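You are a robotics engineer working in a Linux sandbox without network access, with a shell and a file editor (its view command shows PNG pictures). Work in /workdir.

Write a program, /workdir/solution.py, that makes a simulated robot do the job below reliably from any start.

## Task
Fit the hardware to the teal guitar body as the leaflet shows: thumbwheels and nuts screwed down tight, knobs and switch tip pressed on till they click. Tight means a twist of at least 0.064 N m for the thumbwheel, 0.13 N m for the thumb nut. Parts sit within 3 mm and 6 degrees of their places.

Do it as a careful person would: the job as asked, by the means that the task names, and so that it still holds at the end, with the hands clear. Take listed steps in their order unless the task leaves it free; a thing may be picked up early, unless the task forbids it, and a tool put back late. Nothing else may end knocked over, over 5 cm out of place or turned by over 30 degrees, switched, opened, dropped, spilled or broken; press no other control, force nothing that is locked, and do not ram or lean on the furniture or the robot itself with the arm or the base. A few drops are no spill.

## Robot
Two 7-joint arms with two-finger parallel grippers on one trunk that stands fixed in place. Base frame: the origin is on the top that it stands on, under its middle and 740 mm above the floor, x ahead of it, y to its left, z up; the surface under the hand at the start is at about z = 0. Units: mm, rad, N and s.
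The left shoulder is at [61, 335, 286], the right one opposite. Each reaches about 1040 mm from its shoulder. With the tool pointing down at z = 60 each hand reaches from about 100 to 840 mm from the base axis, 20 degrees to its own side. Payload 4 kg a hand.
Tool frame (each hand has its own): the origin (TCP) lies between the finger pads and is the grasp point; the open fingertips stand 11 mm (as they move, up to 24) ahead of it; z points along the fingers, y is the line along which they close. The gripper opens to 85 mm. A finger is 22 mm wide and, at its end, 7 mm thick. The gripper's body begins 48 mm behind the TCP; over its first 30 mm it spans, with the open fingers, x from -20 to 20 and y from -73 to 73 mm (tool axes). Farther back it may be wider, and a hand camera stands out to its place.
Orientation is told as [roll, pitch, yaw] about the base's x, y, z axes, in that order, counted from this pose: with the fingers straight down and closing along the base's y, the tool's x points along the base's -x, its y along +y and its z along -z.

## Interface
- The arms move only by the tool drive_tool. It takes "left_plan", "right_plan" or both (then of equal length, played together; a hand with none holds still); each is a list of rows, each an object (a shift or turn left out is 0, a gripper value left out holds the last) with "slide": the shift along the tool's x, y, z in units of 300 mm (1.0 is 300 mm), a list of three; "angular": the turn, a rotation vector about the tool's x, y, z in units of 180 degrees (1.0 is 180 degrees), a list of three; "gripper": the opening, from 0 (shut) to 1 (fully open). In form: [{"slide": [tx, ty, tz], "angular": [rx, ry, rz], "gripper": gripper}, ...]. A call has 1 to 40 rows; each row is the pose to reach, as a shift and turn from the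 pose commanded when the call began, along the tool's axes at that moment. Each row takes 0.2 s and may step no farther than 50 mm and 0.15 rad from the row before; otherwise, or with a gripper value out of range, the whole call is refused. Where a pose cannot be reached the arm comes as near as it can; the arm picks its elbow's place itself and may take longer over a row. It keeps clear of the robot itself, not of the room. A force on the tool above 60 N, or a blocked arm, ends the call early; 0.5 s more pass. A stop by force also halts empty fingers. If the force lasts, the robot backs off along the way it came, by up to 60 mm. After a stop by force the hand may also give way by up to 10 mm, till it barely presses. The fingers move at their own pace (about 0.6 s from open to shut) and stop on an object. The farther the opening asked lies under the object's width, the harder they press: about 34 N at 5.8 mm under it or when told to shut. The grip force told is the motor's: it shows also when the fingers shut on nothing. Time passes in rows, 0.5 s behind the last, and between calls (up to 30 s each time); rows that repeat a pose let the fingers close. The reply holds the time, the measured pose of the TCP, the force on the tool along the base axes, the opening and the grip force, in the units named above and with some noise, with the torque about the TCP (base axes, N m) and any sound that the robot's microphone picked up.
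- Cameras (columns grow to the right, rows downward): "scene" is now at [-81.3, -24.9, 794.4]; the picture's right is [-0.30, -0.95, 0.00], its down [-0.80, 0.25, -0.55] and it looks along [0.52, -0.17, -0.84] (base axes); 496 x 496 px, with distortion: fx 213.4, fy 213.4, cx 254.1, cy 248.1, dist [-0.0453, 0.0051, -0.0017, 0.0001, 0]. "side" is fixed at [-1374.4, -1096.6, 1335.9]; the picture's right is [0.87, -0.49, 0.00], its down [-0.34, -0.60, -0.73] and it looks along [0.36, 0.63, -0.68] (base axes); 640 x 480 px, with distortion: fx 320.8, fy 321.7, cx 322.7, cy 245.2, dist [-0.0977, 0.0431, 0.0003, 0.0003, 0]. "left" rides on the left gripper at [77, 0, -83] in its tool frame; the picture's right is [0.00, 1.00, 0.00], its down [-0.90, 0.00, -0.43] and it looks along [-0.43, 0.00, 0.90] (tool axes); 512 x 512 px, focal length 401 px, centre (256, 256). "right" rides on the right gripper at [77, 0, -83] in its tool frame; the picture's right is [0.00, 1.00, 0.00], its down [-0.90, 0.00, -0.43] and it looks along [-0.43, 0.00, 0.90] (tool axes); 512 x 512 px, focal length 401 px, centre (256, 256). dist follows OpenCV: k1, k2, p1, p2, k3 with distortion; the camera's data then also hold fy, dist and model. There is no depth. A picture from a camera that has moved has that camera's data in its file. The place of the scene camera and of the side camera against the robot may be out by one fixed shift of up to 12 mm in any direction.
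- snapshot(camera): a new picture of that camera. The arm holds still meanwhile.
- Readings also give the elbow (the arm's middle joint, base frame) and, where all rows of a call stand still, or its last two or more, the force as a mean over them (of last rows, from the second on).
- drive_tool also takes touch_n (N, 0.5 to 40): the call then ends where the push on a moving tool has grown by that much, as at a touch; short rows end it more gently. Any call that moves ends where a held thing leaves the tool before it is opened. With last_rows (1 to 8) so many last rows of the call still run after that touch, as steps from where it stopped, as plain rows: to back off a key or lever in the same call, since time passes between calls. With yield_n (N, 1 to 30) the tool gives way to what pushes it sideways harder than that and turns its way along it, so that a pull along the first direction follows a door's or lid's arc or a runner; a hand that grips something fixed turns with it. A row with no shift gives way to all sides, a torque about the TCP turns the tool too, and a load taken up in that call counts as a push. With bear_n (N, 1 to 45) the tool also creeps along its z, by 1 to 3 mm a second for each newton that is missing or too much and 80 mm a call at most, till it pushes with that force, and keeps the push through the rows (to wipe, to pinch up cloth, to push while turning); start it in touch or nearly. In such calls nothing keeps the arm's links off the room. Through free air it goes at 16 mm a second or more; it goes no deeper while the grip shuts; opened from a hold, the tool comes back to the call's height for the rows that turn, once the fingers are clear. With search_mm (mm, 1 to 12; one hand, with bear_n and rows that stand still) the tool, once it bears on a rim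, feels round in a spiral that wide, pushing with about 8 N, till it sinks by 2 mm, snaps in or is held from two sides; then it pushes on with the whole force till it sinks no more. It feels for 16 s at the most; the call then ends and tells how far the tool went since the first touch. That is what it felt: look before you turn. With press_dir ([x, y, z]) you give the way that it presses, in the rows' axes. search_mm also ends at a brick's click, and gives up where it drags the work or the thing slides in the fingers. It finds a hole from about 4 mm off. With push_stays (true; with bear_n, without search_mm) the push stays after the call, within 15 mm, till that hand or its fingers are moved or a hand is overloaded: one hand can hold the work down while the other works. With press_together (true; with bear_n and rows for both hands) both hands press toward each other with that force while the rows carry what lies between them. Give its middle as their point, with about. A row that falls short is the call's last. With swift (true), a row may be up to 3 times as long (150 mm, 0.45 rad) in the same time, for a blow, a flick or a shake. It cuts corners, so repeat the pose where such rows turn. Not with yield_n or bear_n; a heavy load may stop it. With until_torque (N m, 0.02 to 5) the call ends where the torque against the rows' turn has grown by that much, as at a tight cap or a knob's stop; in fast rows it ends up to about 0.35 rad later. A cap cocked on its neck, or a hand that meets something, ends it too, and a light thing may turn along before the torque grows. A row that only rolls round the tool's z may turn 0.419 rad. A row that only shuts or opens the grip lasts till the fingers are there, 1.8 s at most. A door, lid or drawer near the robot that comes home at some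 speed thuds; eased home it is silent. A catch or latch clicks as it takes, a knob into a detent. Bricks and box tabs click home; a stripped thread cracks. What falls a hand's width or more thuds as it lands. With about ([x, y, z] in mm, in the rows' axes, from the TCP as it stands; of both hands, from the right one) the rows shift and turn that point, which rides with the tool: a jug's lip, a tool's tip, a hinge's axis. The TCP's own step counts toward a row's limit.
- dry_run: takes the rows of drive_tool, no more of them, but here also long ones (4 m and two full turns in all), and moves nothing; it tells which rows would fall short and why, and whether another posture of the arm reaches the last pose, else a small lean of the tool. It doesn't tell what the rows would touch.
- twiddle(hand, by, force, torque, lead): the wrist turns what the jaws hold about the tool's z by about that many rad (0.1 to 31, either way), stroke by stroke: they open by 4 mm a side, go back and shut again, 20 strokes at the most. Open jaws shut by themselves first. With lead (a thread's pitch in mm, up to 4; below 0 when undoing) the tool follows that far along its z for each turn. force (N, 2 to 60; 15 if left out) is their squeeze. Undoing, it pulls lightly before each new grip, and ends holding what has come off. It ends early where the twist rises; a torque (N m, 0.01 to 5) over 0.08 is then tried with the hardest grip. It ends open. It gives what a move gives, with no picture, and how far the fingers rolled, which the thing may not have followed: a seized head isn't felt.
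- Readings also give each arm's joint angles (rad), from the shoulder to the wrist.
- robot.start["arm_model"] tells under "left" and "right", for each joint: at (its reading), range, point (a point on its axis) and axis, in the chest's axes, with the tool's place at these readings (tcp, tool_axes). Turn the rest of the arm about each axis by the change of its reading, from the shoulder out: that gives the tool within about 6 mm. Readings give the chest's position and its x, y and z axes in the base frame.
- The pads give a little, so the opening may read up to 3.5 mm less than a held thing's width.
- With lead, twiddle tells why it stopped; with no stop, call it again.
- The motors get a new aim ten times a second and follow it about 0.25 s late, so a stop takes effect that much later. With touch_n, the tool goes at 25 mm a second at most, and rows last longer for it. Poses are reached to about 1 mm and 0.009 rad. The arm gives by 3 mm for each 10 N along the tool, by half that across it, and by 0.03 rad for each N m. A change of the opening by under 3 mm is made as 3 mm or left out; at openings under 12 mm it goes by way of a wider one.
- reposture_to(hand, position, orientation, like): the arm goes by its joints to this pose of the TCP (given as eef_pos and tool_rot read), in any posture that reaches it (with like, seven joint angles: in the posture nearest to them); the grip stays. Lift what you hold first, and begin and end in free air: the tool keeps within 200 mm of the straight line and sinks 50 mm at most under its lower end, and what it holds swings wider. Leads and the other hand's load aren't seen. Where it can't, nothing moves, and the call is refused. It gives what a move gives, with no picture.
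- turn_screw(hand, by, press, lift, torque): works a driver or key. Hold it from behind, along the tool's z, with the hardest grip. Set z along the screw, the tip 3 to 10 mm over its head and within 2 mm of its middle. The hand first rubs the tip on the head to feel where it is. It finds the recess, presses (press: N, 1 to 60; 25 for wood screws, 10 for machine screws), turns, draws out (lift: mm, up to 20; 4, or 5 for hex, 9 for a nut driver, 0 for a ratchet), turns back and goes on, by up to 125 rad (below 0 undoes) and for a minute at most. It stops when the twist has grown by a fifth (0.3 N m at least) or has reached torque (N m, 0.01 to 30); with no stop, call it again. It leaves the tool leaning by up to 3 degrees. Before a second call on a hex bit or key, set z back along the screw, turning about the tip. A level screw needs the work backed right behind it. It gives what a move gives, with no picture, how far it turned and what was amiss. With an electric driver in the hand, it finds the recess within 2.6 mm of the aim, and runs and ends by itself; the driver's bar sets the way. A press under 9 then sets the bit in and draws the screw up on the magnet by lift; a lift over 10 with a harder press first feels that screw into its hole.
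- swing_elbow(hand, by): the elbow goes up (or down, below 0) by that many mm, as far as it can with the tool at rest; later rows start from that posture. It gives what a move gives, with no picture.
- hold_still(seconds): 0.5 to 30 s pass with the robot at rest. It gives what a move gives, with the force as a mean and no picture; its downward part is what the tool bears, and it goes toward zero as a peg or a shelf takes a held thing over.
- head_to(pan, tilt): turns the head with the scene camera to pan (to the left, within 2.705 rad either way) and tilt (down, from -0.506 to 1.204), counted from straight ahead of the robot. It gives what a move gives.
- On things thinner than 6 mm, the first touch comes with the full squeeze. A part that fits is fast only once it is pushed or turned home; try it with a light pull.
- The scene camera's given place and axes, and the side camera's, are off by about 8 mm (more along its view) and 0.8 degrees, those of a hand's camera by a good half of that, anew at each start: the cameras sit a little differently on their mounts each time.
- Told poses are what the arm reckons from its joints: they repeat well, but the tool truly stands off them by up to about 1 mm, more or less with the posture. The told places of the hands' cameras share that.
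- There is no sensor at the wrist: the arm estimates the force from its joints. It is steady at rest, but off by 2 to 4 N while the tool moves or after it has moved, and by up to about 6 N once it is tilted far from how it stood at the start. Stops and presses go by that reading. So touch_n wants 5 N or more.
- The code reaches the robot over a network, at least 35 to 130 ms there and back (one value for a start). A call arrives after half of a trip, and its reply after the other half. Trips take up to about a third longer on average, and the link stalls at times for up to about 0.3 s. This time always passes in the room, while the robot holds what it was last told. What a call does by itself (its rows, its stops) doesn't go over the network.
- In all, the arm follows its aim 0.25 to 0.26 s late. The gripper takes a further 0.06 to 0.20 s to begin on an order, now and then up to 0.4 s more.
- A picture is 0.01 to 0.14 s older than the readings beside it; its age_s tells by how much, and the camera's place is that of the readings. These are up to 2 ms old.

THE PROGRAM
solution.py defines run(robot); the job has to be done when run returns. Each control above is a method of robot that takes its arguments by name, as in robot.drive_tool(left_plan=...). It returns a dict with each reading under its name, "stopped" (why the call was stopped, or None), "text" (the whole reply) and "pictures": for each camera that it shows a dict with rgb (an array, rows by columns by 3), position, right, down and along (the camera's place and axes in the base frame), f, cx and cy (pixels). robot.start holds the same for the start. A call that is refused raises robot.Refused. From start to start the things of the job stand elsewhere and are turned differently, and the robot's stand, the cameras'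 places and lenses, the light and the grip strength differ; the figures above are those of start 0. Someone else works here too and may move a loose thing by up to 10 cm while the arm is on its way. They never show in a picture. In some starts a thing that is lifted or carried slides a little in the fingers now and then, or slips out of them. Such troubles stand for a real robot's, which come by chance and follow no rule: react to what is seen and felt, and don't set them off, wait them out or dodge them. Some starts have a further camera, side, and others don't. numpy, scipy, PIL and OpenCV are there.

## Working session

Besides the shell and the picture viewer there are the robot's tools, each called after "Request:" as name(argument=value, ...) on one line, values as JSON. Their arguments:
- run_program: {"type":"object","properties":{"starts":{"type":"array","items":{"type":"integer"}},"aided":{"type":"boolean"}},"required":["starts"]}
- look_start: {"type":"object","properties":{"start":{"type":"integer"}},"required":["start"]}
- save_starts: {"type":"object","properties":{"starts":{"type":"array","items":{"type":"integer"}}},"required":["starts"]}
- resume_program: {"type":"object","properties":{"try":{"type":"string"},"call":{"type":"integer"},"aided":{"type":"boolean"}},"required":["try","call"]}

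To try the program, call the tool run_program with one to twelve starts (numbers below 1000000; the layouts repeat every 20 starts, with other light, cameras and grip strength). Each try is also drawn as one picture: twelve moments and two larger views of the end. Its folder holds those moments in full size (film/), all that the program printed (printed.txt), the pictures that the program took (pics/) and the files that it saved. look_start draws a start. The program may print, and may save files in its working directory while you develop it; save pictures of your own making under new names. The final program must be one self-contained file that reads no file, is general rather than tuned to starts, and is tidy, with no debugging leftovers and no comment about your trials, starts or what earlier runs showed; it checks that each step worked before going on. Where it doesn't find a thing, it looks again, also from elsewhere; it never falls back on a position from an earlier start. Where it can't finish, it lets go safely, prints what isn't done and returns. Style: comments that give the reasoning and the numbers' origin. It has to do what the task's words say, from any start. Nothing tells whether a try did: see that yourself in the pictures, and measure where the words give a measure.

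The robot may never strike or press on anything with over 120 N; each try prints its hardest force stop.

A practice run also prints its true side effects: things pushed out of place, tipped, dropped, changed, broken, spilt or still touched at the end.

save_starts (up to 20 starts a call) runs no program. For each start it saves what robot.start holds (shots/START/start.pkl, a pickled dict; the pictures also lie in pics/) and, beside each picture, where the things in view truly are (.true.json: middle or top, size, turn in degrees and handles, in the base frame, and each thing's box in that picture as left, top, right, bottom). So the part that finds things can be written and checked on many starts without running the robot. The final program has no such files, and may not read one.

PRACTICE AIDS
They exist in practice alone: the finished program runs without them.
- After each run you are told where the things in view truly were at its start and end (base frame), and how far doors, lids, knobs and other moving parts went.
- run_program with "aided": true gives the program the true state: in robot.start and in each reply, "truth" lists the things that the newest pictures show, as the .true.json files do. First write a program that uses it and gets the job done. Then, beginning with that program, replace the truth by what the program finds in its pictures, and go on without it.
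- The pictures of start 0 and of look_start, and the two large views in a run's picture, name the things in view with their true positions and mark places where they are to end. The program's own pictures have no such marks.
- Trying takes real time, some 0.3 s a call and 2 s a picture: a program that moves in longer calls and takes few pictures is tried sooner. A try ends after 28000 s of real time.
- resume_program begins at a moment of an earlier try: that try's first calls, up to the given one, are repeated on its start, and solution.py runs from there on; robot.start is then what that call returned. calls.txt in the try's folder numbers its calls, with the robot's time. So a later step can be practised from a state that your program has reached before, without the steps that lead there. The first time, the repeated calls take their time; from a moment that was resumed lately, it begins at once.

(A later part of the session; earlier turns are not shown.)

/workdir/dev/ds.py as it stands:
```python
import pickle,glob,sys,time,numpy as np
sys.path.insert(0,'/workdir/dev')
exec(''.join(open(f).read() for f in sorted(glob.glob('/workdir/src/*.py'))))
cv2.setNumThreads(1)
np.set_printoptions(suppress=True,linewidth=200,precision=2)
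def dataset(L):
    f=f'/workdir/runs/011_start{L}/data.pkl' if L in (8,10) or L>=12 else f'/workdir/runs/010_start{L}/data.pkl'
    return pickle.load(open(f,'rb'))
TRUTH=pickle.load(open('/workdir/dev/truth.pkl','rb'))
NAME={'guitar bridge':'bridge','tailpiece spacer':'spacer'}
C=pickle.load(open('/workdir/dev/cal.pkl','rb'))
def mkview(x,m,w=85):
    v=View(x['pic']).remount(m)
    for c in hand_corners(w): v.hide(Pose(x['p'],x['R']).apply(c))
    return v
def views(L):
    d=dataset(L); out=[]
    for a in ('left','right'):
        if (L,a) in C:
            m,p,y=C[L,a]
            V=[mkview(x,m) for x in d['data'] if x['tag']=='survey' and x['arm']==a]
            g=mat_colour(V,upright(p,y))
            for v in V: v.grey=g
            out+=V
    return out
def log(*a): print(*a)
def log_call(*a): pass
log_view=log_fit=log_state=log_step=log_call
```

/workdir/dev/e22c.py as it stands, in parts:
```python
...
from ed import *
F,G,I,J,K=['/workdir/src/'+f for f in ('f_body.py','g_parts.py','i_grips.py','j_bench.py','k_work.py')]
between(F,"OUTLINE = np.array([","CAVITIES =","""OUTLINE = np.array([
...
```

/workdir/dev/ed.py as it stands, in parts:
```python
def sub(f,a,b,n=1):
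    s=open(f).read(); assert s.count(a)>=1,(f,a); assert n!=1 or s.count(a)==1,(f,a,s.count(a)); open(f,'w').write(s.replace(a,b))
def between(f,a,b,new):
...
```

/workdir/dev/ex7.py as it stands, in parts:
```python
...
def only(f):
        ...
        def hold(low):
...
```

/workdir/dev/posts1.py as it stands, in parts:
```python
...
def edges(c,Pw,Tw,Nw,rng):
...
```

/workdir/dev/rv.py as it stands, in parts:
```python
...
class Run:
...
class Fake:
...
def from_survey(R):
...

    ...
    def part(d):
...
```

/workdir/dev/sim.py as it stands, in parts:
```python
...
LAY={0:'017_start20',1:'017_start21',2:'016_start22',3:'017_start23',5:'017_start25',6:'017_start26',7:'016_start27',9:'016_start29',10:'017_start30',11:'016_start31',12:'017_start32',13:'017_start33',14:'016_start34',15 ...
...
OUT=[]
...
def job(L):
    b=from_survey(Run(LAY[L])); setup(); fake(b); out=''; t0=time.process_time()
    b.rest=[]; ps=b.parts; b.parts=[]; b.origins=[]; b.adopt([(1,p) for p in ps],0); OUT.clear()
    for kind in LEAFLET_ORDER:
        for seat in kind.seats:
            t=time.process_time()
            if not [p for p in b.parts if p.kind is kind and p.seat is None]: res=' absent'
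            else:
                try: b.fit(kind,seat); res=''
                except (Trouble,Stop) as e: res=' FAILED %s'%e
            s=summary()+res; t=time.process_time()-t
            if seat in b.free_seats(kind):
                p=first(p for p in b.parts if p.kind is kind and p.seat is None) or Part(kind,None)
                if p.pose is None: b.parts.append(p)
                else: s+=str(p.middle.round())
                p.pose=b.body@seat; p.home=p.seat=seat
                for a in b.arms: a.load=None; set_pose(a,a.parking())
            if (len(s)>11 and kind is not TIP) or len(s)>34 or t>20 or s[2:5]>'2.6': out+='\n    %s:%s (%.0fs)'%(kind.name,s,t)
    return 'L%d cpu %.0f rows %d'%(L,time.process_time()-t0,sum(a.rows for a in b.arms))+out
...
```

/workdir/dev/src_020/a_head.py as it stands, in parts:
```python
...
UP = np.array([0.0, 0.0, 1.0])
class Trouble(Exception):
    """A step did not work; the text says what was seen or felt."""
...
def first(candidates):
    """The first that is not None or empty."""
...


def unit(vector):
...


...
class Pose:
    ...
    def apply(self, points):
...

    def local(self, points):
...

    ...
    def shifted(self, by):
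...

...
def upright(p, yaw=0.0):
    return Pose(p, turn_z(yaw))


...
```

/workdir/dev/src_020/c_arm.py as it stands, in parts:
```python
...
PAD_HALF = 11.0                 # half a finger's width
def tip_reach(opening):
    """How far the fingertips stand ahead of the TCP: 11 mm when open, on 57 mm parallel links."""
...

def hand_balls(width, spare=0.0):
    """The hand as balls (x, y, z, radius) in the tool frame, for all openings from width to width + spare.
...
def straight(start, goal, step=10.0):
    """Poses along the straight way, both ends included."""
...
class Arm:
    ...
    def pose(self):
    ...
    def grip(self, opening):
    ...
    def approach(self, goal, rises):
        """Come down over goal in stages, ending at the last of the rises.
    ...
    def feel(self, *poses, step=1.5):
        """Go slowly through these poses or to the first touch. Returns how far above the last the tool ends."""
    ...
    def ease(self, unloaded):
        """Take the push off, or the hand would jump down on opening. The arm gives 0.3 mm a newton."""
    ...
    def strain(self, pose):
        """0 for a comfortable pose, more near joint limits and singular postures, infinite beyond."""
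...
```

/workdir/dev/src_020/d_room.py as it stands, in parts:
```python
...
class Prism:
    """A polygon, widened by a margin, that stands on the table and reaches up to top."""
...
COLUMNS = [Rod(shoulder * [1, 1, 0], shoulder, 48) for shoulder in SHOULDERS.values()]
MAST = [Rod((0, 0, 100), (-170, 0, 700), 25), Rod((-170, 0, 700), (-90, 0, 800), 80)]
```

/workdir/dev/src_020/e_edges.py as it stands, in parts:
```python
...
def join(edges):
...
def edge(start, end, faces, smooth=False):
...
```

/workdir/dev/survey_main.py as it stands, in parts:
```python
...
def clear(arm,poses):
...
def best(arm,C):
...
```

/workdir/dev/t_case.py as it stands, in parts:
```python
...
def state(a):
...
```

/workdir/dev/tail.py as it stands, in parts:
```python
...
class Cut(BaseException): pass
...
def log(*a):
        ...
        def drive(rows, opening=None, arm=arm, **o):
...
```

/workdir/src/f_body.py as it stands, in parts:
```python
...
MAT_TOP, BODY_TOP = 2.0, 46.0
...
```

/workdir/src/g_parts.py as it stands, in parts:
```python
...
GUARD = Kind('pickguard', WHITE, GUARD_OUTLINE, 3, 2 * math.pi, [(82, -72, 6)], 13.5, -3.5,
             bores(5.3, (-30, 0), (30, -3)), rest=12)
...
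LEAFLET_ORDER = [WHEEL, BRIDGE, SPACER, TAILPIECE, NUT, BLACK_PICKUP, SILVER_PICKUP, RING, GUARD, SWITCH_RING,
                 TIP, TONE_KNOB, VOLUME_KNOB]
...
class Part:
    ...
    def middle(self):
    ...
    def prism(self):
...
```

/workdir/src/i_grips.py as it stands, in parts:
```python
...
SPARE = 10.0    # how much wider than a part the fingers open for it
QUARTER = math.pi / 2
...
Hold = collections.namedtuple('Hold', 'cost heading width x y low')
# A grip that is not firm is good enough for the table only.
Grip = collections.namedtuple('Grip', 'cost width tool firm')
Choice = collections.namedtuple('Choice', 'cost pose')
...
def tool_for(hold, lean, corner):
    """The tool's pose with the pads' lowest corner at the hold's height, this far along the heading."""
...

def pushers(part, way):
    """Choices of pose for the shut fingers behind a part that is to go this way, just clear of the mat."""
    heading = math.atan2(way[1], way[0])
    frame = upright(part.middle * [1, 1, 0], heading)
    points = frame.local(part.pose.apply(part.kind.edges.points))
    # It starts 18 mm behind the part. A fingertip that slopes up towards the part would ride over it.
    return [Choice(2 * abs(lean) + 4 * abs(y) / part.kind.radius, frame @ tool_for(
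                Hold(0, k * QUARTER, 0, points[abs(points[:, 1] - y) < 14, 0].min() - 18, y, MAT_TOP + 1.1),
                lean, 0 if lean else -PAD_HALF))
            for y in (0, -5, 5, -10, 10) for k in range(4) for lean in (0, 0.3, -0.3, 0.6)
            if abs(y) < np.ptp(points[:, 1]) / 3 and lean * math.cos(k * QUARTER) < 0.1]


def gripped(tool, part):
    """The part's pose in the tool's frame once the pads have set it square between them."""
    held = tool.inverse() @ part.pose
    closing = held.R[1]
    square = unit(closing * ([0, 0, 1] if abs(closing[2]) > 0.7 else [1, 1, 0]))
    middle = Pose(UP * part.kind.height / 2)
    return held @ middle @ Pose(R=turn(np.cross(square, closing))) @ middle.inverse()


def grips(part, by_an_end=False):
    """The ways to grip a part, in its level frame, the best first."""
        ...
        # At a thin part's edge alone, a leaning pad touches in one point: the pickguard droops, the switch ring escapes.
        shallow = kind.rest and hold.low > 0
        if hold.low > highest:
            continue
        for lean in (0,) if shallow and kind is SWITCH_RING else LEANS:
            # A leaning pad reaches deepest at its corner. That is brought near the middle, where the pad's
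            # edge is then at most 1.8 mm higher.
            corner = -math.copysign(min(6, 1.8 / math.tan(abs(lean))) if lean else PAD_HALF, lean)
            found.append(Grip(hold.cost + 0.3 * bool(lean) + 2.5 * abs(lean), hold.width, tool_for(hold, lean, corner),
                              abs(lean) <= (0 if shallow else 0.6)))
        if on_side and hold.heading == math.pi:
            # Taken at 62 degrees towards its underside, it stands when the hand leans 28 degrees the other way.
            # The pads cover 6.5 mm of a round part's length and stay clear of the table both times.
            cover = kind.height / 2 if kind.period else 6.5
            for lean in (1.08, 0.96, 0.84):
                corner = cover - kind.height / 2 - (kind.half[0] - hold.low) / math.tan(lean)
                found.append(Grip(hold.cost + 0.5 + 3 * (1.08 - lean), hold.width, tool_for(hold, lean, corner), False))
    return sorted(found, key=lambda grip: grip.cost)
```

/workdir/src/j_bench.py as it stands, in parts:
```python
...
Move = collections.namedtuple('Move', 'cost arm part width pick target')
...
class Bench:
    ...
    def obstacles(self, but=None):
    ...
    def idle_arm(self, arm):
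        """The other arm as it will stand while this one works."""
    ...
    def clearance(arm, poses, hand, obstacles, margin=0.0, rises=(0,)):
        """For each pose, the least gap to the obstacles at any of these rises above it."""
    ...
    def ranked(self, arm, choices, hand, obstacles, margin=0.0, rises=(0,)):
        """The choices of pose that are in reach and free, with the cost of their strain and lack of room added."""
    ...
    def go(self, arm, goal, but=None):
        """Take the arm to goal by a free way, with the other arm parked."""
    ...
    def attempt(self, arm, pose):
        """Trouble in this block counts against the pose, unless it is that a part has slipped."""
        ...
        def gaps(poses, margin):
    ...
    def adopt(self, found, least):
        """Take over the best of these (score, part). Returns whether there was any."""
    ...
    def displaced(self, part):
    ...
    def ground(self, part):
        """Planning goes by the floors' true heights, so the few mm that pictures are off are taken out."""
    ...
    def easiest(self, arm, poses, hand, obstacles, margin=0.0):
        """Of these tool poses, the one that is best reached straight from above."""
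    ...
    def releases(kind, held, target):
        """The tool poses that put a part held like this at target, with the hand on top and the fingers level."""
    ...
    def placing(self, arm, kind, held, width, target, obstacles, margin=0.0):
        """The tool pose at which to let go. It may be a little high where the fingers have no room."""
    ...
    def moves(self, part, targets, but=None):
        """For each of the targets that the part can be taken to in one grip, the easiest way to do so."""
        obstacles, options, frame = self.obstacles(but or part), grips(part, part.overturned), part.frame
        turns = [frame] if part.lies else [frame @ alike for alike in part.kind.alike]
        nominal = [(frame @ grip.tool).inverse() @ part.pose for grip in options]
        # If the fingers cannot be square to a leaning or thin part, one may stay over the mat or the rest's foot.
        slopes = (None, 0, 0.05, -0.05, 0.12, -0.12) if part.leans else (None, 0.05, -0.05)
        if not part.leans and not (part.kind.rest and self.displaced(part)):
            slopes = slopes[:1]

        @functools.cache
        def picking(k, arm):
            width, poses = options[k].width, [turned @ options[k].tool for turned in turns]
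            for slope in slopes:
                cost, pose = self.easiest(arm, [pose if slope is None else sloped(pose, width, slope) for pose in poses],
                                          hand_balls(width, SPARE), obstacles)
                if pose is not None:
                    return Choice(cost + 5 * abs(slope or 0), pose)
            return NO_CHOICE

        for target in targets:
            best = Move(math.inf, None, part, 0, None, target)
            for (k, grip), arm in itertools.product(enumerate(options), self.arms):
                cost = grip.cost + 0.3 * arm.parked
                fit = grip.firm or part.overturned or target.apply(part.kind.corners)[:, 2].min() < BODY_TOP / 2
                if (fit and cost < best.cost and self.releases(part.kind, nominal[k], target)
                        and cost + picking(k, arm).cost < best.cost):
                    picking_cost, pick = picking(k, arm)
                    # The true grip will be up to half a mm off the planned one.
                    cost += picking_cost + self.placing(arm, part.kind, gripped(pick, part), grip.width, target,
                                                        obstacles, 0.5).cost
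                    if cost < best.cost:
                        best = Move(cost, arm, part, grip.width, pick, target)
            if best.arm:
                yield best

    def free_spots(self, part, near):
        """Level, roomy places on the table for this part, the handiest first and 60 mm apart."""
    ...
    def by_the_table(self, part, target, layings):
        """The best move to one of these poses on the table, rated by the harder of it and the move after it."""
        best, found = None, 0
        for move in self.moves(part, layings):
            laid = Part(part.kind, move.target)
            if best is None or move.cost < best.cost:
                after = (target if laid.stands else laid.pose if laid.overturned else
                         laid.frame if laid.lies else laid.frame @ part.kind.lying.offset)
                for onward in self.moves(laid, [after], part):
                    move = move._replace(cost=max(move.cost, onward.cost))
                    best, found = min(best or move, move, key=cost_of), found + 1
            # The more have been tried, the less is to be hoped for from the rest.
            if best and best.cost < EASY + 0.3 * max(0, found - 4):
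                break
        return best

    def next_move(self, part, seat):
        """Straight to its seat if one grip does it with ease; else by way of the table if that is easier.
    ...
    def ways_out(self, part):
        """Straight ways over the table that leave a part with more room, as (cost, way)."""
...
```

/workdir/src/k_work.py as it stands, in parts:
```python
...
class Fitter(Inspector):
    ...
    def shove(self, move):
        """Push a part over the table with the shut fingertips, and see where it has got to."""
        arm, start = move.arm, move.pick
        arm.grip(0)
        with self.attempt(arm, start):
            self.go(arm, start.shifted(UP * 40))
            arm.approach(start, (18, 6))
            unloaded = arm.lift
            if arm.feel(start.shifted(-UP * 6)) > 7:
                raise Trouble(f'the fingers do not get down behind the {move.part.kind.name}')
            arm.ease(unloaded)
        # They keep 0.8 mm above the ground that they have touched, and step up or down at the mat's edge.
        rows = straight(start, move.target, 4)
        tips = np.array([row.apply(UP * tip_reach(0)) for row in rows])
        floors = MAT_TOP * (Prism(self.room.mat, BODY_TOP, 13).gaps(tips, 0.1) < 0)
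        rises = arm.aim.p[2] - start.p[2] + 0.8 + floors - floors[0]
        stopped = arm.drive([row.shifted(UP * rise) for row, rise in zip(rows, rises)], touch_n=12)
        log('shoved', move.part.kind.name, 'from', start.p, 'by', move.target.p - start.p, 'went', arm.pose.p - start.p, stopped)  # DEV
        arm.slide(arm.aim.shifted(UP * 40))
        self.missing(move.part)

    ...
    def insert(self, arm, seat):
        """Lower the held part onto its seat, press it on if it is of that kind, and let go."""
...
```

View /workdir/dev/v/m.png

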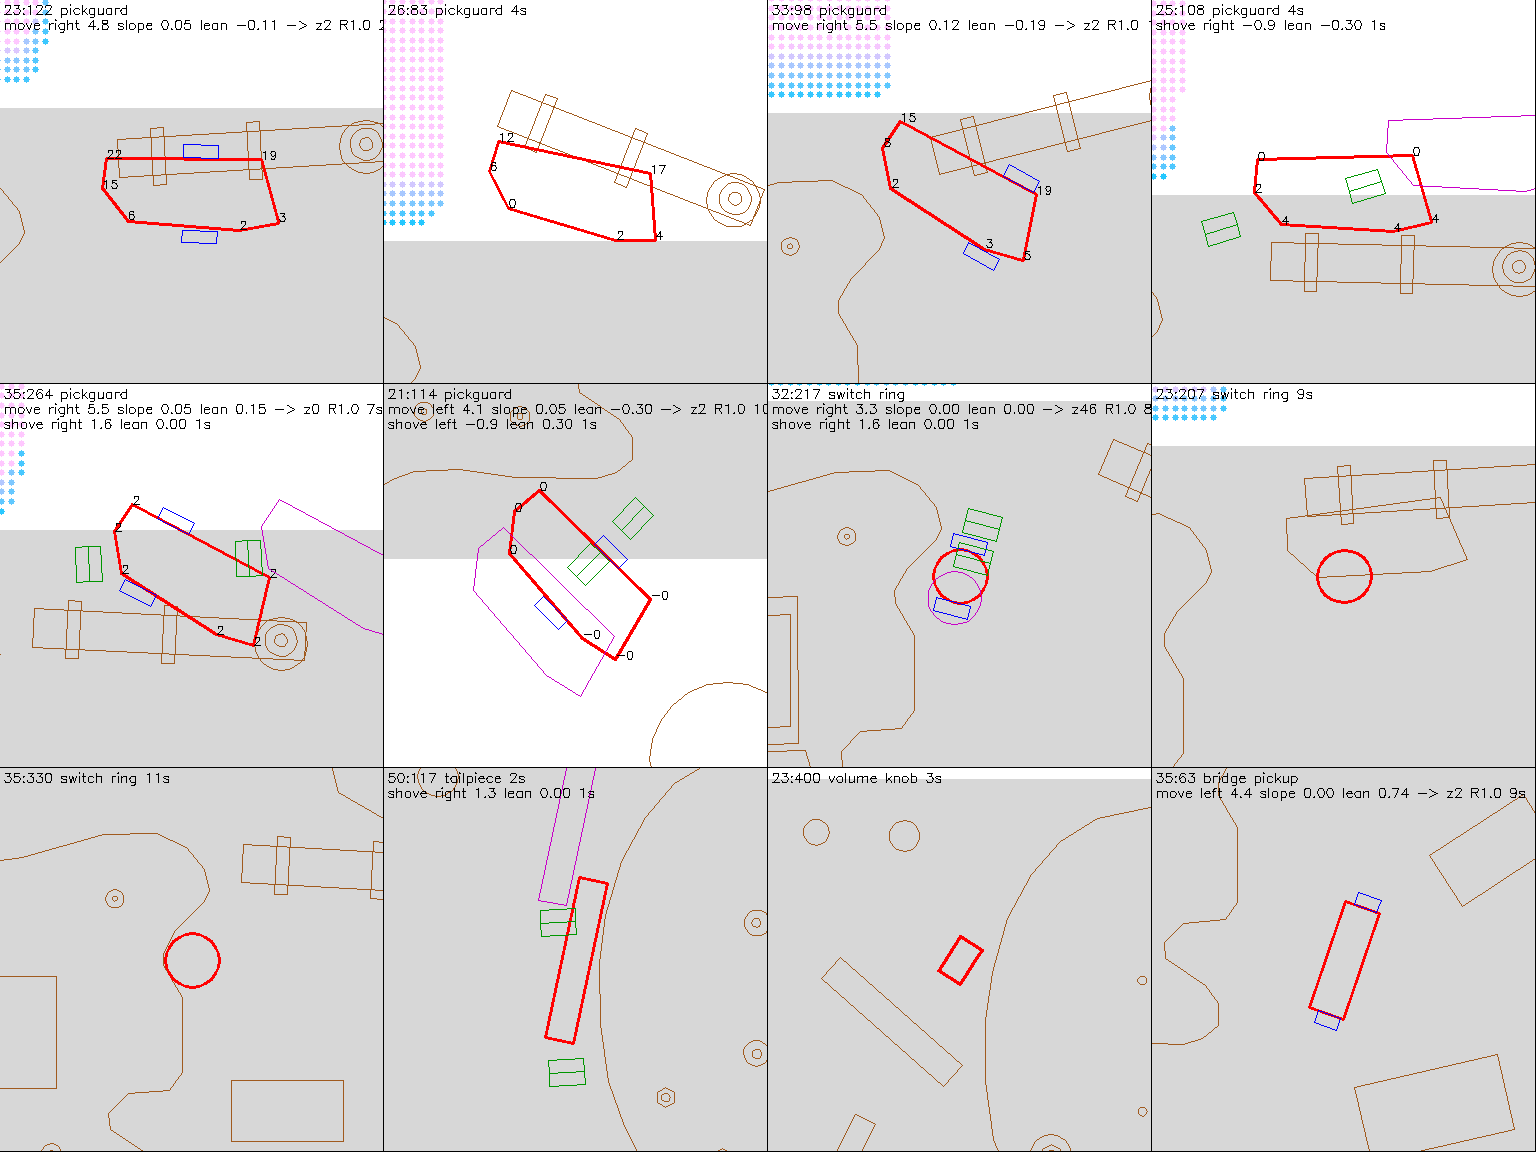

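```bash
cd /workdir; cat > dev/t_s.py <<'EOF'
import sys; sys.path.insert(0,'/workdir/dev')
from t_case import *
for a in sys.argv[1:]:
    b=state(a); p=first(p for p in b.parts if p.kind is b.kind and p.seat is None and b.displaced(p)); b.ground(p)
    hand,obs=hand_balls(0),b.obstacles(p); print(a)
    for cost,way in b.ways_out(p):
        s='  %.1f %s'%(cost,way[:2].round())
        for arm in b.arms:
            ch=pushers(p,way); r=b.ranked(arm,ch,hand,obs+[p.prism()],0,(0,15,40)); r0=b.ranked(arm,ch,hand,obs,0,(0,15,40))
            s+=' | %d %d %d'%(len(ch),len(r0),len(r))
            if r:
                s+=' best path gap %.1f'%max(b.clearance(arm,straight(st,st.shifted(way+10*unit(way)),5),hand,obs).min() for _,st in r)
        print(s)
EOF
python dev/t_s.py 23:122 26:83 33:98 23:400
```

```text
23:122
  0.1 [-34.  34.] | 65 0 0 | 65 0 0
  -0.9 [-41.  24.] | 65 3 2 best path gap -1.0 | 65 2 2 best path gap -1.0
  -1.8 [-46.  13.] | 65 10 6 best path gap -1.0 | 65 8 8 best path gap -1.0
  -2.4 [-48.   0.] | 65 3 0 | 65 3 3 best path gap -1.0
  -1.8 [-52. -14.] | 65 0 0 | 65 2 2 best path gap -1.0
  -1.4 [-52. -30.] | 65 0 0 | 65 6 6 best path gap -1.0
  -1.2 [-47. -46.] | 65 2 1 best path gap -1.0 | 65 12 10 best path gap -1.0
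  -1.0 [-45. -78.] | 65 16 14 best path gap -1.0 | 65 18 18 best path gap -1.0
26:83
  0.3 [-18.  16.] | 65 0 0 | 65 0 0
  -1.6 [-75.  38.] | 65 0 0 | 65 0 0
  -2.9 [-76.  16.] | 65 0 0 | 65 0 0
  -2.5 [-72.  -4.] | 65 0 0 | 65 0 0
  -2.0 [-74. -24.] | 65 0 0 | 65 0 0
  -1.6 [-70. -46.] | 65 0 0 | 65 0 0
  -0.1 [-60. -67.] | 65 0 0 | 65 0 0
33:98
  -2.7 [-42. -79.] | 65 0 0 | 65 3 3 best path gap -0.3
  0.5 [-10.  15.] | 65 0 0 | 65 3 3 best path gap 0.2
  -0.0 [-18.  16.] | 65 0 0 | 65 0 0
  -1.1 [-26.  14.] | 65 0 0 | 65 0 0
  -0.6 [-35.   8.] | 65 0 0 | 65 0 0
  -1.3 [-90.  -3.] | 65 0 0 | 65 9 6 best path gap -1.0
  -2.4 [-80. -24.] | 65 0 0 | 65 6 3 best path gap -1.0
  -2.7 [-66. -41.] | 65 0 0 | 65 0 0
  -2.8 [-62. -66.] | 65 0 0 | 65 0 0
23:400
  -1.7 [13. 20.] | 39 0 0 | 39 0 0
  -1.4 [ 5. 17.] | 39 0 0 | 39 0 0
  -1.0 [ 1. 18.] | 39 0 0 | 39 0 0
  -0.9 [-3. 12.] | 39 0 0 | 39 0 0
  -0.7 [-6. 11.] | 39 0 0 | 39 0 0
  -0.5 [-8.  9.] | 39 0 0 | 39 0 0
  -0.3 [-15.  10.] | 39 0 0 | 39 0 0
  -1.0 [48. -2.] | 39 0 0 | 39 0 0
  -1.4 [35.  8.] | 39 0 0 | 39 0 0
  -1.5 [27. 14.] | 39 0 0 | 39 0 0
  -1.8 [18. 16.] | 39 0 0 | 39 0 0
```

```bash
cd /workdir; cat > dev/e22d.py <<'EOF'
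import sys; sys.path.insert(0,'/workdir/dev')
from ed import *
F,G,I,J,K=['/workdir/src/'+f for f in ('f_body.py','g_parts.py','i_grips.py','j_bench.py','k_work.py')]
between(I,"def pushers(part, way):","def gripped(",'''def pushers(part, way):
    """Choices of pose for the shut fingers, 18 mm behind a part that is to go this way."""
    frame, choices = upright(part.middle * [1, 1, 0], math.atan2(way[1], way[0])), []
    points = frame.local(part.pose.apply(part.kind.edges.points))
    # The fingertips just clear the mat; behind an edge that stands higher they may clear the rest's foot or ribs.
    for y, low in itertools.product((0, -5, 5, -10, 10), MAT_TOP + np.array([1.1, 5.1, 13.1])):
        met = points[abs(points[:, 1] - y) < 14]
        back = met[:, 0].min()
        if abs(y) < np.ptp(points[:, 1]) / 3 and (low < 4 or met[met[:, 0] < back + 3, 2].max() > low + 3):
            # A fingertip that slopes up towards the part would ride over it.
            choices += [Choice(2 * abs(lean) + 4 * abs(y) / part.kind.radius + low / 10,
                               frame @ tool_for(Hold(0, k * QUARTER, 0, back - 18, y, low), lean, 0 if lean else -PAD_HALF))
                        for k in range(4) for lean in (0, 0.3, -0.3, 0.6) if lean * math.cos(k * QUARTER) < 0.1]
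    return choices


''')
between(K,"        arm, start = move.arm, move.pick\n        arm.grip(0)","        log('shoved'",'''        arm, start = move.arm, move.pick
        rows = straight(start, move.target, 4)
        arm.grip(0)
        with self.attempt(arm, start):
            self.go(arm, start.shifted(UP * 40))
            arm.approach(start, (18, 6))
            unloaded, low = arm.lift, start.apply(hand_balls(0)[:, :3])[:, 2].min() < 4
            if arm.feel(start.shifted(-UP * 6 * low)) > 1 + 6 * low:
                raise Trouble(f'the fingers do not get down behind the {move.part.kind.name}')
            arm.ease(unloaded)
        if low:
            # They keep 0.8 mm above the ground that they have touched, and step up or down at the mat's edge.
            tips = np.array([row.apply(UP * tip_reach(0)) for row in rows])
            floors = MAT_TOP * (Prism(self.room.mat, BODY_TOP, 13).gaps(tips, 0.1) < 0)
            rows = [row.shifted(UP * (arm.aim.p[2] - start.p[2] + 0.8 + step)) for row, step in zip(rows, floors - floors[0])]
        arm.drive(rows, touch_n=12)
''')
sub(K,"'went', arm.pose.p - start.p, stopped)","'went', arm.pose.p - start.p)")
EOF
python dev/e22d.py; python dev/t_map.py 23:122 26:83 33:98 25:108 35:264 21:114 32:217 23:400
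```

```text
(no output)
```

View /workdir/dev/v/m.png

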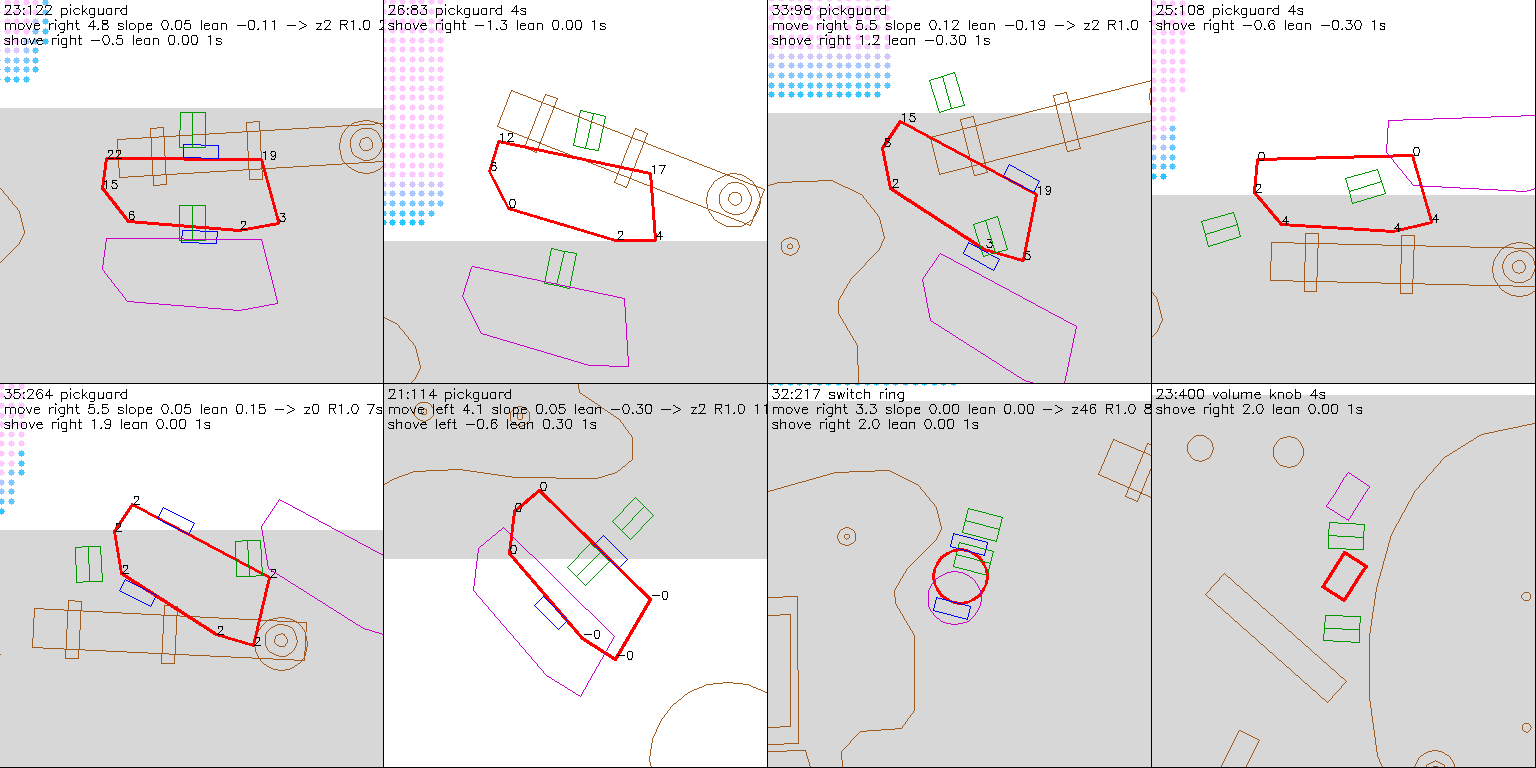

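```bash
cd /workdir; cat > dev/t_flat.py <<'EOF'
import sys; sys.path.insert(0,'/workdir/dev')
from sim import *
def job(L):
    b=from_survey(Run(LAY[L])); out='L%d'%L
    for kind in LEAFLET_ORDER:
        ps=[p for p in b.parts if p.kind is kind]
        if kind.rest and ps:
            p=ps[0]; spot=b.free_spots(p,b.body.apply(kind.seats[0].p))[0]
            for yaw in (0,2.2) if kind.period else (0,):
                p.pose=upright(spot,yaw); m=b.next_move(p,kind.seats[0])
                out+=' | %s %s'%(kind.name[:4],m and '%s %.1f z%.0f'%(m.arm.name,m.cost,m.target.p[2]))
        for p,seat in zip(ps,kind.seats): p.pose=b.body@seat; p.home=p.seat=seat
    return out
if __name__=='__main__':
    from multiprocessing import Pool
    for r in Pool(2,maxtasksperchild=1).imap(job,sorted(LAY)): print(r,flush=True)
EOF
(python dev/t_flat.py; python dev/sim.py) > dev/sim22.txt 2>&1; cat dev/sim22.txt
```

```text
Still running in the background as job /tmp/bash_jobs.1000/701f4697fe43 (pid 12728).
```

```bash
cd /workdir; cat dev/sim22.txt
```

```text
L0 | pick right 4.4 z2 | pick right 3.7 z53 | swit right 2.0 z47
L1 | pick right 5.0 z2 | pick right 3.9 z52 | swit right 2.0 z46
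L2 | pick left 3.1 z52 | pick right 3.6 z52 | swit left 1.5 z46
L3 | pick left 3.1 z51 | pick right 3.6 z51 | swit left 1.5 z45
L4 | pick right 4.7 z2 | pick right 3.7 z51 | swit right 2.0 z45
L5 | pick left 3.1 z52 | pick right 3.6 z52 | swit left 1.5 z46
L6 | pick right 4.4 z2 | pick right 3.7 z52 | swit right 2.0 z46
L7 | pick right 4.2 z45 | pick right 4.3 z45 | swit right 1.5 z39
L8 | pick right 4.7 z2 | pick right 3.7 z52 | swit right 2.0 z46
L9 | pick left 3.1 z52 | pick right 3.6 z52 | swit left 1.5 z46
L10 | pick right 4.6 z2 | pick right 4.4 z0 | swit right 2.1 z46
L11 | pick right 3.9 z52 | pick right 3.1 z52 | swit right 1.9 z46
L12 | pick right 4.3 z2 | pick right 4.3 z2 | swit right 2.0 z46
L13 | pick right 5.2 z52 | pick right 4.5 z52 | swit right 1.9 z46
L14 | pick right 3.9 z2 | pick right 3.9 z2 | swit right 2.0 z46
L15 | pick left 3.1 z52 | pick right 3.7 z52 | swit left 1.5 z46
L16 | pick left 3.1 z52 | pick right 3.6 z52 | swit left 1.5 z46
L17 | pick left 3.1 z52 | pick left 4.0 z52 | swit left 1.5 z46
L18 | pick right 4.7 z2 | pick right 3.7 z51 | swit right 2.0 z45
L19 | pick left 3.1 z52 | pick left 4.1 z2 | swit left 1.5 z46
L0 cpu 23 rows 2663
    pickguard: r3.6 (8s)
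    switch tip: r3.9 r2.9/1.08 r1.3 (5s)
L1 cpu 20 rows 2736
    bridge pickup: r3.1/-0.6 r1.0 (1s)
    pickguard: r3.0 (1s)
    switch tip: l3.8 r3.1/1.08 r1.3 (7s)
L2 cpu 23 rows 3028
    bridge: l5.7/-0.6 l1.3/-0.3 (4s)
    pickup ring: l2.9 (1s)
    pickguard: r3.1 (1s)
    switch tip: l3.7 r2.7/1.08 r1.6 (7s)
L3 cpu 25 rows 2954
    pickguard: r3.1 (1s)
    switch tip: l4.3/-0.45 r2.6/1.08 r1.6 (13s)
L4 cpu 18 rows 2866
    pickguard: r3.0 (1s)
    switch tip: l3.8/-0.3 r3.1/1.08 r1.3 (6s)
L5 cpu 28 rows 2809
    thumbwheel: l2.9/-0.3 (1s)
    pickguard: r2.8 (1s)
    switch tip: [neither hand gets over the switch tip] r3.9/-0.3 r2.7/1.08 r1.6 (14s)
L6 cpu 35 rows 2978
    thumbwheel: r4.1/-0.3 (7s)
    pickguard: r4.1 r3.1 (10s)
    switch tip: l4.1/-0.15 r3.1/1.08 r1.3 (4s)
L7 cpu 39 rows 2718
    pickguard: r4.5/-0.3 (10s)
    switch tip: r4.6 l3.5/0.96 r1.7 (16s)
L8 cpu 40 rows 2588
    spacer: l2.7/-0.45 (1s)
    pickguard: r3.4 (7s)
    switch tip: r4.6 r3.5/0.96 r1.4 (22s)
L9 cpu 33 rows 3062
    bridge: r3.7 r0.1 (2s)
    pickguard: r3.9/-0.15 r2.9 (12s)
    switch tip: l3.7/-0.3 r2.7/1.08 r1.6 (8s)
L10 cpu 106 rows 2903
    thumb nut: r6.2/-0.45 nvR [goal] r7.7/-0.45 nvR [goal] l8.6/-0.6 (16s)
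    pickguard: r4.0/0.15 l3.0 (67s)
    switch tip: r4.3 r3.3/1.08 r1.3 (8s)
L11 cpu 42 rows 2633
    thumbwheel: l2.7/-0.6 (1s)
    thumb nut: absent (0s)
    bridge pickup: r3.0/-0.6 l1.0 (1s)
    pickguard: r3.5 (6s)
    switch tip:R [neither hand gets over the switch tip] r5.0/-0.45 r3.9/0.84 l1.6 (26s)
L12 cpu 95 rows 2933
    pickup ring: r2.7/-0.15 (1s)
    pickguard: r4.2 l3.2 (73s)
    switch tip: r3.7/0.84 r1.6/-0.15 (10s)
L13 cpu 23 rows 2592
    pickguard: r3.9 (9s)
    switch tip: l3.8 l2.8/1.08 r1.6 (3s)
L14 cpu 82 rows 3064
    thumbwheel: l3.9/-0.3 (6s)
    pickguard: r3.9/-0.15 l2.9 (49s)
    switch tip: l4.1/-0.45 r3.1/1.08 r1.3 (8s)
L15 cpu 30 rows 3032
    tailpiece: r3.0/0.3 (0s)
    pickguard: r2.7 (1s)
    switch tip: l4.9/-0.6 r3.6/0.84 r1.5/-0.15 (19s)
L16 cpu 30 rows 2823
    thumbwheel: r2.9/-0.45rrrrrrrrrr viarrrr via via (2s)
    thumbwheel: l3.0/-0.6 (1s)
    pickup ring: r2.8/-0.15 (4s)
    pickguard: r2.8 (1s)
    switch tip: l3.7/-0.3 r2.7/1.08 r1.6 (14s)
L17 cpu 41 rows 2996
    thumbwheel: r3.9/-0.45 (4s)
    tailpiece: l2.9 (1s)
    pickguard: r2.8 (1s)
    switch tip: l4.9 r2.8/1.08 l1.6 (21s)
L18 cpu 42 rows 2768
    pickguard: r3.7 (10s)
    switch tip: r4.6 r3.5/0.84 r1.4 (18s)
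L19 cpu 23 rows 2971
    bridge: l4.1/-0.6 l0.2 (4s)
    bridge pickup: l3.0/-0.6 (1s)
    pickguard: r2.8 (1s)
    switch tip: l4.6 r2.9/1.08 l1.6 (5s)
```

```bash
cd /workdir; cat > dev/t_gd.py <<'EOF'
import sys; sys.path.insert(0,'/workdir/dev')
from sim import *
def job(L):
    b=from_survey(Run(LAY[L])); out='L%d body %s'%(L,b.body.p.round())
    for kind in LEAFLET_ORDER:
        ps=[p for p in b.parts if p.kind is kind]
        if kind is GUARD: break
        for p,seat in zip(ps,kind.seats): p.pose=b.body@seat; p.home=p.seat=seat
    p=ps[0]; out+=' guard %s yaw %.0f'%(p.middle.round(),np.degrees(p.pose.yaw)); obs=b.obstacles(p); rows=[]; target=b.body@GUARD.seats[0]
    for g in grips(p):
        for arm in b.arms:
            c=b.easiest(arm,[p.frame@g.tool],hand_balls(g.width,SPARE),obs)
            if c.pose is None: continue
            d=b.placing(arm,GUARD,gripped(c.pose,p),g.width,target,obs,.5)
            if d.pose is None: continue
            rows.append((g.cost+c.cost+d.cost,'%s grip %.1f x%.0f lean %.2f firm %d pick %.1f (strain %.1f) place %.1f (strain %.1f, gap %.1f own %.0f)'%(arm.name,g.cost,g.tool.p[0],g.tool.R[2,0],g.firm,c.cost,arm.strain(c.pose),d.cost,arm.strain(d.pose),b.clearance(arm,[d.pose],hand_balls(g.width,SPARE),obs,.5)[0],b.clearance(arm,[d.pose],hand_balls(g.width,SPARE),b.idle_arm(arm)+COLUMNS+MAST)[0])))
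    return out+''.join('\n   %.1f %s'%r for r in sorted(rows)[:3])
if __name__=='__main__':
    from multiprocessing import Pool
    for r in Pool(2,maxtasksperchild=1).imap(job,[6,9,10,12,14,0,13,5]): print(r,flush=True)
EOF
python dev/t_gd.py; for s in 49 50 52 54; do grep -E "move pickguard|seat pickguard" runs/019_start$s/log.txt | cut -c1-150; done; grep -E "move pickguard|seat pickguard" runs/01[78]_start26/log.txt | cut -c1-150
```

```text
L6 body [348. -87.  46.] guard [ 579. -403.   14.] yaw -111
   4.0 right grip 3.0 x-32 lean -0.15 firm 0 pick 0.2 (strain 0.2) place 0.8 (strain 0.8, gap 12.0 own 145)
   4.6 right grip 1.9 x-32 lean -0.15 firm 1 pick 1.8 (strain 0.2) place 1.0 (strain 0.9, gap 10.0 own 145)
   4.7 right grip 3.4 x-28 lean -0.30 firm 0 pick 0.1 (strain 0.1) place 1.1 (strain 1.1, gap 12.0 own 145)
L9 body [349.  11.  46.] guard [ 537. -292.   14.] yaw -117
   4.2 right grip 3.4 x-28 lean -0.30 firm 0 pick 0.2 (strain 0.1) place 0.7 (strain 0.7, gap 12.0 own 145)
   4.5 right grip 3.8 x-27 lean -0.43 firm 0 pick 0.1 (strain 0.1) place 0.6 (strain 0.6, gap 12.0 own 145)
   4.7 right grip 1.9 x-32 lean -0.15 firm 1 pick 1.9 (strain 0.2) place 0.9 (strain 0.9, gap 10.0 own 145)
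L10 body [ 300. -139.   46.] guard [ 477. -441.   14.] yaw -87
L12 body [ 299. -239.   46.] guard [ 412. -602.   16.] yaw -113
L14 body [ 299. -238.   46.] guard [ 426. -537.   16.] yaw -84
L0 body [350. -88.  47.] guard [ 541. -419.   14.] yaw -88
   3.7 right grip 2.3 x-30 lean 0.00 firm 1 pick 0.1 (strain 0.1) place 1.2 (strain 0.9, gap 7.8 own 145)
   4.0 right grip 3.0 x-32 lean -0.15 firm 0 pick 0.1 (strain 0.1) place 0.8 (strain 0.8, gap 12.0 own 145)
   4.2 right grip 1.2 x-30 lean 0.00 firm 1 pick 1.8 (strain 0.1) place 1.2 (strain 1.0, gap 7.8 own 145)
L13 body [ 349. -187.   46.] guard [ 504. -483.   16.] yaw -76
   3.8 right grip 3.0 x-28 lean -0.15 firm 0 pick 0.2 (strain 0.2) place 0.6 (strain 0.4, gap 8.2 own 125)
   4.0 right grip 2.3 x-30 lean 0.00 firm 1 pick 0.1 (strain 0.1) place 1.5 (strain 1.3, gap 7.8 own 122)
   4.2 right grip 2.3 x-30 lean 0.00 firm 1 pick 0.5 (strain 0.5) place 1.4 (strain 1.1, gap 7.8 own 122)
L5 body [350.  12.  46.] guard [ 473. -323.   16.] yaw -91
   2.8 right grip 2.3 x-30 lean 0.00 firm 1 pick 0.1 (strain 0.1) place 0.3 (strain 0.1, gap 7.8 own 145)
   3.3 right grip 1.2 x-30 lean 0.00 firm 1 pick 1.8 (strain 0.1) place 0.3 (strain 0.1, gap 7.8 own 145)
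   3.4 right grip 3.0 x-28 lean -0.15 firm 0 pick 0.1 (strain 0.1) place 0.2 (strain 0.0, gap 8.2 own 145)
  2105 #125 move pickguard right cost 3.43 w 42.8 lean -0.15 from [ 537.12 -292.91   13.5 ] to [277.3  -69.84  52.48]
  2169 #131 seat pickguard off [-0.51  0.4  -0.18] angle 0.2 match [0.93 0.95]
  4740 #500 move pickguard right cost 4.76 w 47 lean 0.0 from [ 477.01 -438.61   13.5 ] to [ 348.   -433.43    2.  ]
  4785 #503 move pickguard right cost 3.46 w 42.8 lean -0.3 from [ 348.5  -433.78    3.5 ] to [ 226.66 -219.19   52.22]
  4844 #509 seat pickguard off [-1.03 -1.06  2.05] angle 0.2 match [0.93 0.93]
  4868 #511 seat pickguard off [ 0.24  0.83 -0.37] angle 0.1 match [0.9  0.86]
  1923 #125 move pickguard right cost 5.33 w 45.4 lean 0.0 from [ 413.67 -601.43   15.5 ] to [ 264.   -558.59    2.  ]
  1965 #128 move pickguard right cost 4.33 w 42.8 lean -0.6 from [ 264.49 -558.56    3.5 ] to [ 226.68 -320.28   52.06]
  2020 #134 seat pickguard off [ 0.4   0.27 -0.16] angle 0.1 match [0.89 0.9 ]
  2032 #121 move pickguard right cost 5.33 w 45.4 lean 0.0 from [ 425.21 -538.11   15.5 ] to [ 264.   -558.11    2.  ]
  2076 #124 move pickguard right cost 4.33 w 42.8 lean -0.6 from [ 264.88 -558.05    3.5 ] to [ 227.65 -320.17   51.95]
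  2140 #130 seat pickguard off [ 0.24 -0.24 -0.72] angle 0.0 match [0.93 0.87]
```

```bash
cd /workdir; cat > dev/e22e.py <<'EOF'
import sys; sys.path.insert(0,'/workdir/dev')
from ed import *
F,G,I,J,K=['/workdir/src/'+f for f in ('f_body.py','g_parts.py','i_grips.py','j_bench.py','k_work.py')]
sub(I,"# A grip that is not firm is good enough for the table only.\nGrip = collections.namedtuple('Grip', 'cost width tool firm')","# The risk is what a grip costs more if the part is to go onto its seat with it, and not just onto the table.\nGrip = collections.namedtuple('Grip', 'cost width tool risk')")
sub(I,"""            found.append(Grip(hold.cost + 0.3 * bool(lean) + 2.5 * abs(lean), hold.width, tool_for(hold, lean, corner),
                              abs(lean) <= (0 if shallow else 0.6)))
""","""            risk = math.inf if abs(lean) > 0.6 else 3 if shallow and lean else 0
            found.append(Grip(hold.cost + 0.3 * bool(lean) + 2.5 * abs(lean), hold.width, tool_for(hold, lean, corner), risk))
""")
sub(I,"tool_for(hold, lean, corner), False))","tool_for(hold, lean, corner), math.inf))")
between(J,"            best = Move(math.inf, None, part, 0, None, target)","                    picking_cost, pick","""            best = Move(math.inf, None, part, 0, None, target)
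            to_seat = part.stands and target.p[2] > BODY_TOP / 2 and target.R[2, 2] > 0.5
            for (k, grip), arm in itertools.product(enumerate(options), self.arms):
                cost = grip.cost + 0.3 * arm.parked + (grip.risk if to_seat else 0)
                if cost < best.cost and self.releases(part.kind, nominal[k], target) and cost + picking(k, arm).cost < best.cost:
""")
between(J,"        slopes = (None, 0, 0.05","\n        @functools.cache","""        slopes = (None, 0, 0.05, -0.05, 0.12, -0.12) if part.leans else (None, 0.05, -0.05) if part.kind.rest else (None,)
        if part.kind.rest and not self.displaced(part):
            # It overhangs its rest on all sides.
            obstacles, slopes = [obstacle for obstacle in obstacles if obstacle not in self.rest], (None,)
""")
sub(J,"to_seat = part.stands and target.p[2] > BODY_TOP / 2 and target.R[2, 2] > 0.5","to_seat = part.stands and target.p[2] > BODY_TOP / 2")
EOF
python dev/e22e.py; sed -i 's/g.firm/g.risk==0/' dev/t_gd.py; grep -E "move thumb nut|TROUBLE" runs/019_start50/log.txt runs/020_start50/log.txt | head -8 | cut -c1-170; grep -n "def moves" -A40 src/j_bench.py; python dev/sim.py 6 9 10 14 0 13
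```

```text
runs/019_start50/log.txt:  1109 #77 move thumb nut right cost 1.14 w 19.16 lean 0.0 from [94.85 70.36  6.  ] to [258.12 -46.28  65.8 ]
runs/019_start50/log.txt:  1430 #87 move thumb nut right cost 7.24 w 19.16 lean -0.45 from [ 16.04 270.14   6.  ] to [338.88 -46.64  66.07]
runs/019_start50/log.txt:  1891 #110 TROUBLE the right arm was stopped on its way: stopped in row 9 (right hand): the held thing left the tool; the commanded pose is now 
runs/019_start50/log.txt:  2236 #153 TROUBLE no hand had room to take a pickup ring
runs/019_start50/log.txt:  2415 #180 TROUBLE no pickup ring is to be seen on the bench
runs/019_start50/log.txt:  2510 #192 TROUBLE neither hand gets to [ 335. -158.   78.]
runs/019_start50/log.txt:  2517 #192 TROUBLE neither hand gets to [ 335. -158.   78.]
runs/019_start50/log.txt:  2560 #199 TROUBLE no hand had room to take a pickup ring
424:    def moves(self, part, targets, but=None):
425-        """For each of the targets that the part can be taken to in one grip, the easiest way to do so."""
426-        obstacles, options, frame = self.obstacles(but or part), grips(part, part.overturned), part.frame
427-        turns = [frame] if part.lies else [frame @ alike for alike in part.kind.alike]
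428-        nominal = [(frame @ grip.tool).inverse() @ part.pose for grip in options]
429-        # If the fingers cannot be square to a leaning or thin part, one may stay over the mat or the rest's foot.
430-        slopes = (None, 0, 0.05, -0.05, 0.12, -0.12) if part.leans else (None, 0.05, -0.05) if part.kind.rest else (None,)
431-        if part.kind.rest and not self.displaced(part):
432-            # It overhangs its rest on all sides.
433-            obstacles, slopes = [obstacle for obstacle in obstacles if obstacle not in self.rest], (None,)
434-
435-        @functools.cache
436-        def picking(k, arm):
437-            width, poses = options[k].width, [turned @ options[k].tool for turned in turns]
438-            for slope in slopes:
439-                cost, pose = self.easiest(arm, [pose if slope is None else sloped(pose, width, slope) for pose in poses],
440-                                          hand_balls(width, SPARE), obstacles)
441-                if pose is not None:
442-                    return Choice(cost + 5 * abs(slope or 0), pose)
443-            return NO_CHOICE
444-
445-        for target in targets:
446-            best = Move(math.inf, None, part, 0, None, target)
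447-            to_seat = part.stands and target.p[2] > BODY_TOP / 2
448-            for (k, grip), arm in itertools.product(enumerate(options), self.arms):
449-                cost = grip.cost + 0.3 * arm.parked + (grip.risk if to_seat else 0)
450-                if cost < best.cost and self.releases(part.kind, nominal[k], target) and cost + picking(k, arm).cost < best.cost:
451-                    picking_cost, pick = picking(k, arm)
452-                    # The true grip will be up to half a mm off the planned one.
453-                    cost += picking_cost + self.placing(arm, part.kind, gripped(pick, part), grip.width, target,
454-                                                        obstacles, 0.5).cost
455-                    if cost < best.cost:
456-                        best = Move(cost, arm, part, grip.width, pick, target)
457-            if best.arm:
458-                yield best
459-
460-    def free_spots(self, part, near):
461-        """Level, roomy places on the table for this part, the handiest first and 60 mm apart."""
462-        room, radius = self.room, part.kind.radius
463-        points = room.grid.at(0)[::2, ::2][room.flat[::2, ::2] > radius + 8]
464-        gaps = [thing.gaps(points, radius + 20) for thing in self.things(part) + ROBOT_FEET + [room]]
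L6 cpu 36 rows 2978
    thumbwheel: r4.1/-0.3 (7s)
    pickguard: r4.1 r3.1 (10s)
    switch tip: l4.1/-0.15 r3.1/1.08 r1.3 (4s)
L9 cpu 36 rows 3062
    bridge: r3.7 r0.1 (2s)
    pickguard: r3.9/-0.15 r2.9 (14s)
    switch tip: l3.7/-0.3 r2.7/1.08 r1.6 (8s)
L10 cpu 58 rows 2705
    thumb nut: r6.2/-0.45 nvR [goal] r7.7/-0.45 nvR [goal] l8.6/-0.6 (16s)
    pickguard: r5.2/-0.15 (19s)
    switch tip: r4.3 r3.3/1.08 r1.3 (8s)
L14 cpu 75 rows 2982
    thumbwheel: l3.9/-0.3 (6s)
    pickguard: r8.3 r7.3/-0.6 (43s)
    switch tip: l4.1/-0.45 r3.1/1.08 r1.3 (7s)
L0 cpu 23 rows 2663
    pickguard: r3.6 (8s)
    switch tip: r3.9 r2.9/1.08 r1.3 (5s)
L13 cpu 24 rows 2592
    pickguard: r3.9 (10s)
    switch tip: l3.8 l2.8/1.08 r1.6 (3s)
```

```bash
cd /workdir; python - <<'EOF'
import sys; sys.path.insert(0,'/workdir/dev')
from ed import *
J='/workdir/src/j_bench.py'
sub('/workdir/dev/sim.py',"b.adopt([(1,p) for p in ps],0); OUT.clear()","b.adopt([(1,p) for p in ps],0); b.origins=[p.prism() for p in b.parts]; OUT.clear()")
sub(J,"best, found = min(best or move, move, key=cost_of), found + 1","best, found = min(best or move, move, key=cost_of), found + (move.cost < 6)")
sub(J,"# The more have been tried, the less","# The more fair ones have been tried, the less")
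EOF
python dev/sim.py 6 9 10 14 12 13
```

```text
L6 cpu 25 rows 2846
    thumbwheel: r4.1/-0.3 (7s)
    pickguard: r3.0/-0.15 (1s)
    switch tip: l4.1/-0.15 r3.1/1.08 r1.3 (4s)
L9 cpu 23 rows 2977
    bridge: r3.7 r0.1 (2s)
    pickguard: r3.1/-0.3 (1s)
    switch tip: l3.7/-0.3 r2.7/1.08 r1.6 (8s)
L10 cpu 117 rows 2899
    thumb nut: r6.2/-0.45 nvR [goal] r7.7/-0.45 nvR [goal] l8.6/-0.6 (15s)
    pickguard: r4.0/0.15 l3.0 (77s)
    switch tip: r4.3 r3.3/1.08 r1.3 (9s)
L14 cpu 89 rows 3060
    thumbwheel: l3.9/-0.3 (5s)
    pickguard: r3.9/-0.15 l2.9 (57s)
    switch tip: l4.1/-0.45 r3.1/1.08 r1.3 (7s)
L12 cpu 110 rows 2929
    pickup ring: r2.7/-0.15 (1s)
    pickguard: r4.2 l3.2 (88s)
    switch tip: r3.7/0.84 r1.6/-0.15 (10s)
L13 cpu 15 rows 2581
    pickguard: r2.9 (1s)
    switch tip: l3.8 l2.8/1.08 r1.6 (3s)
```

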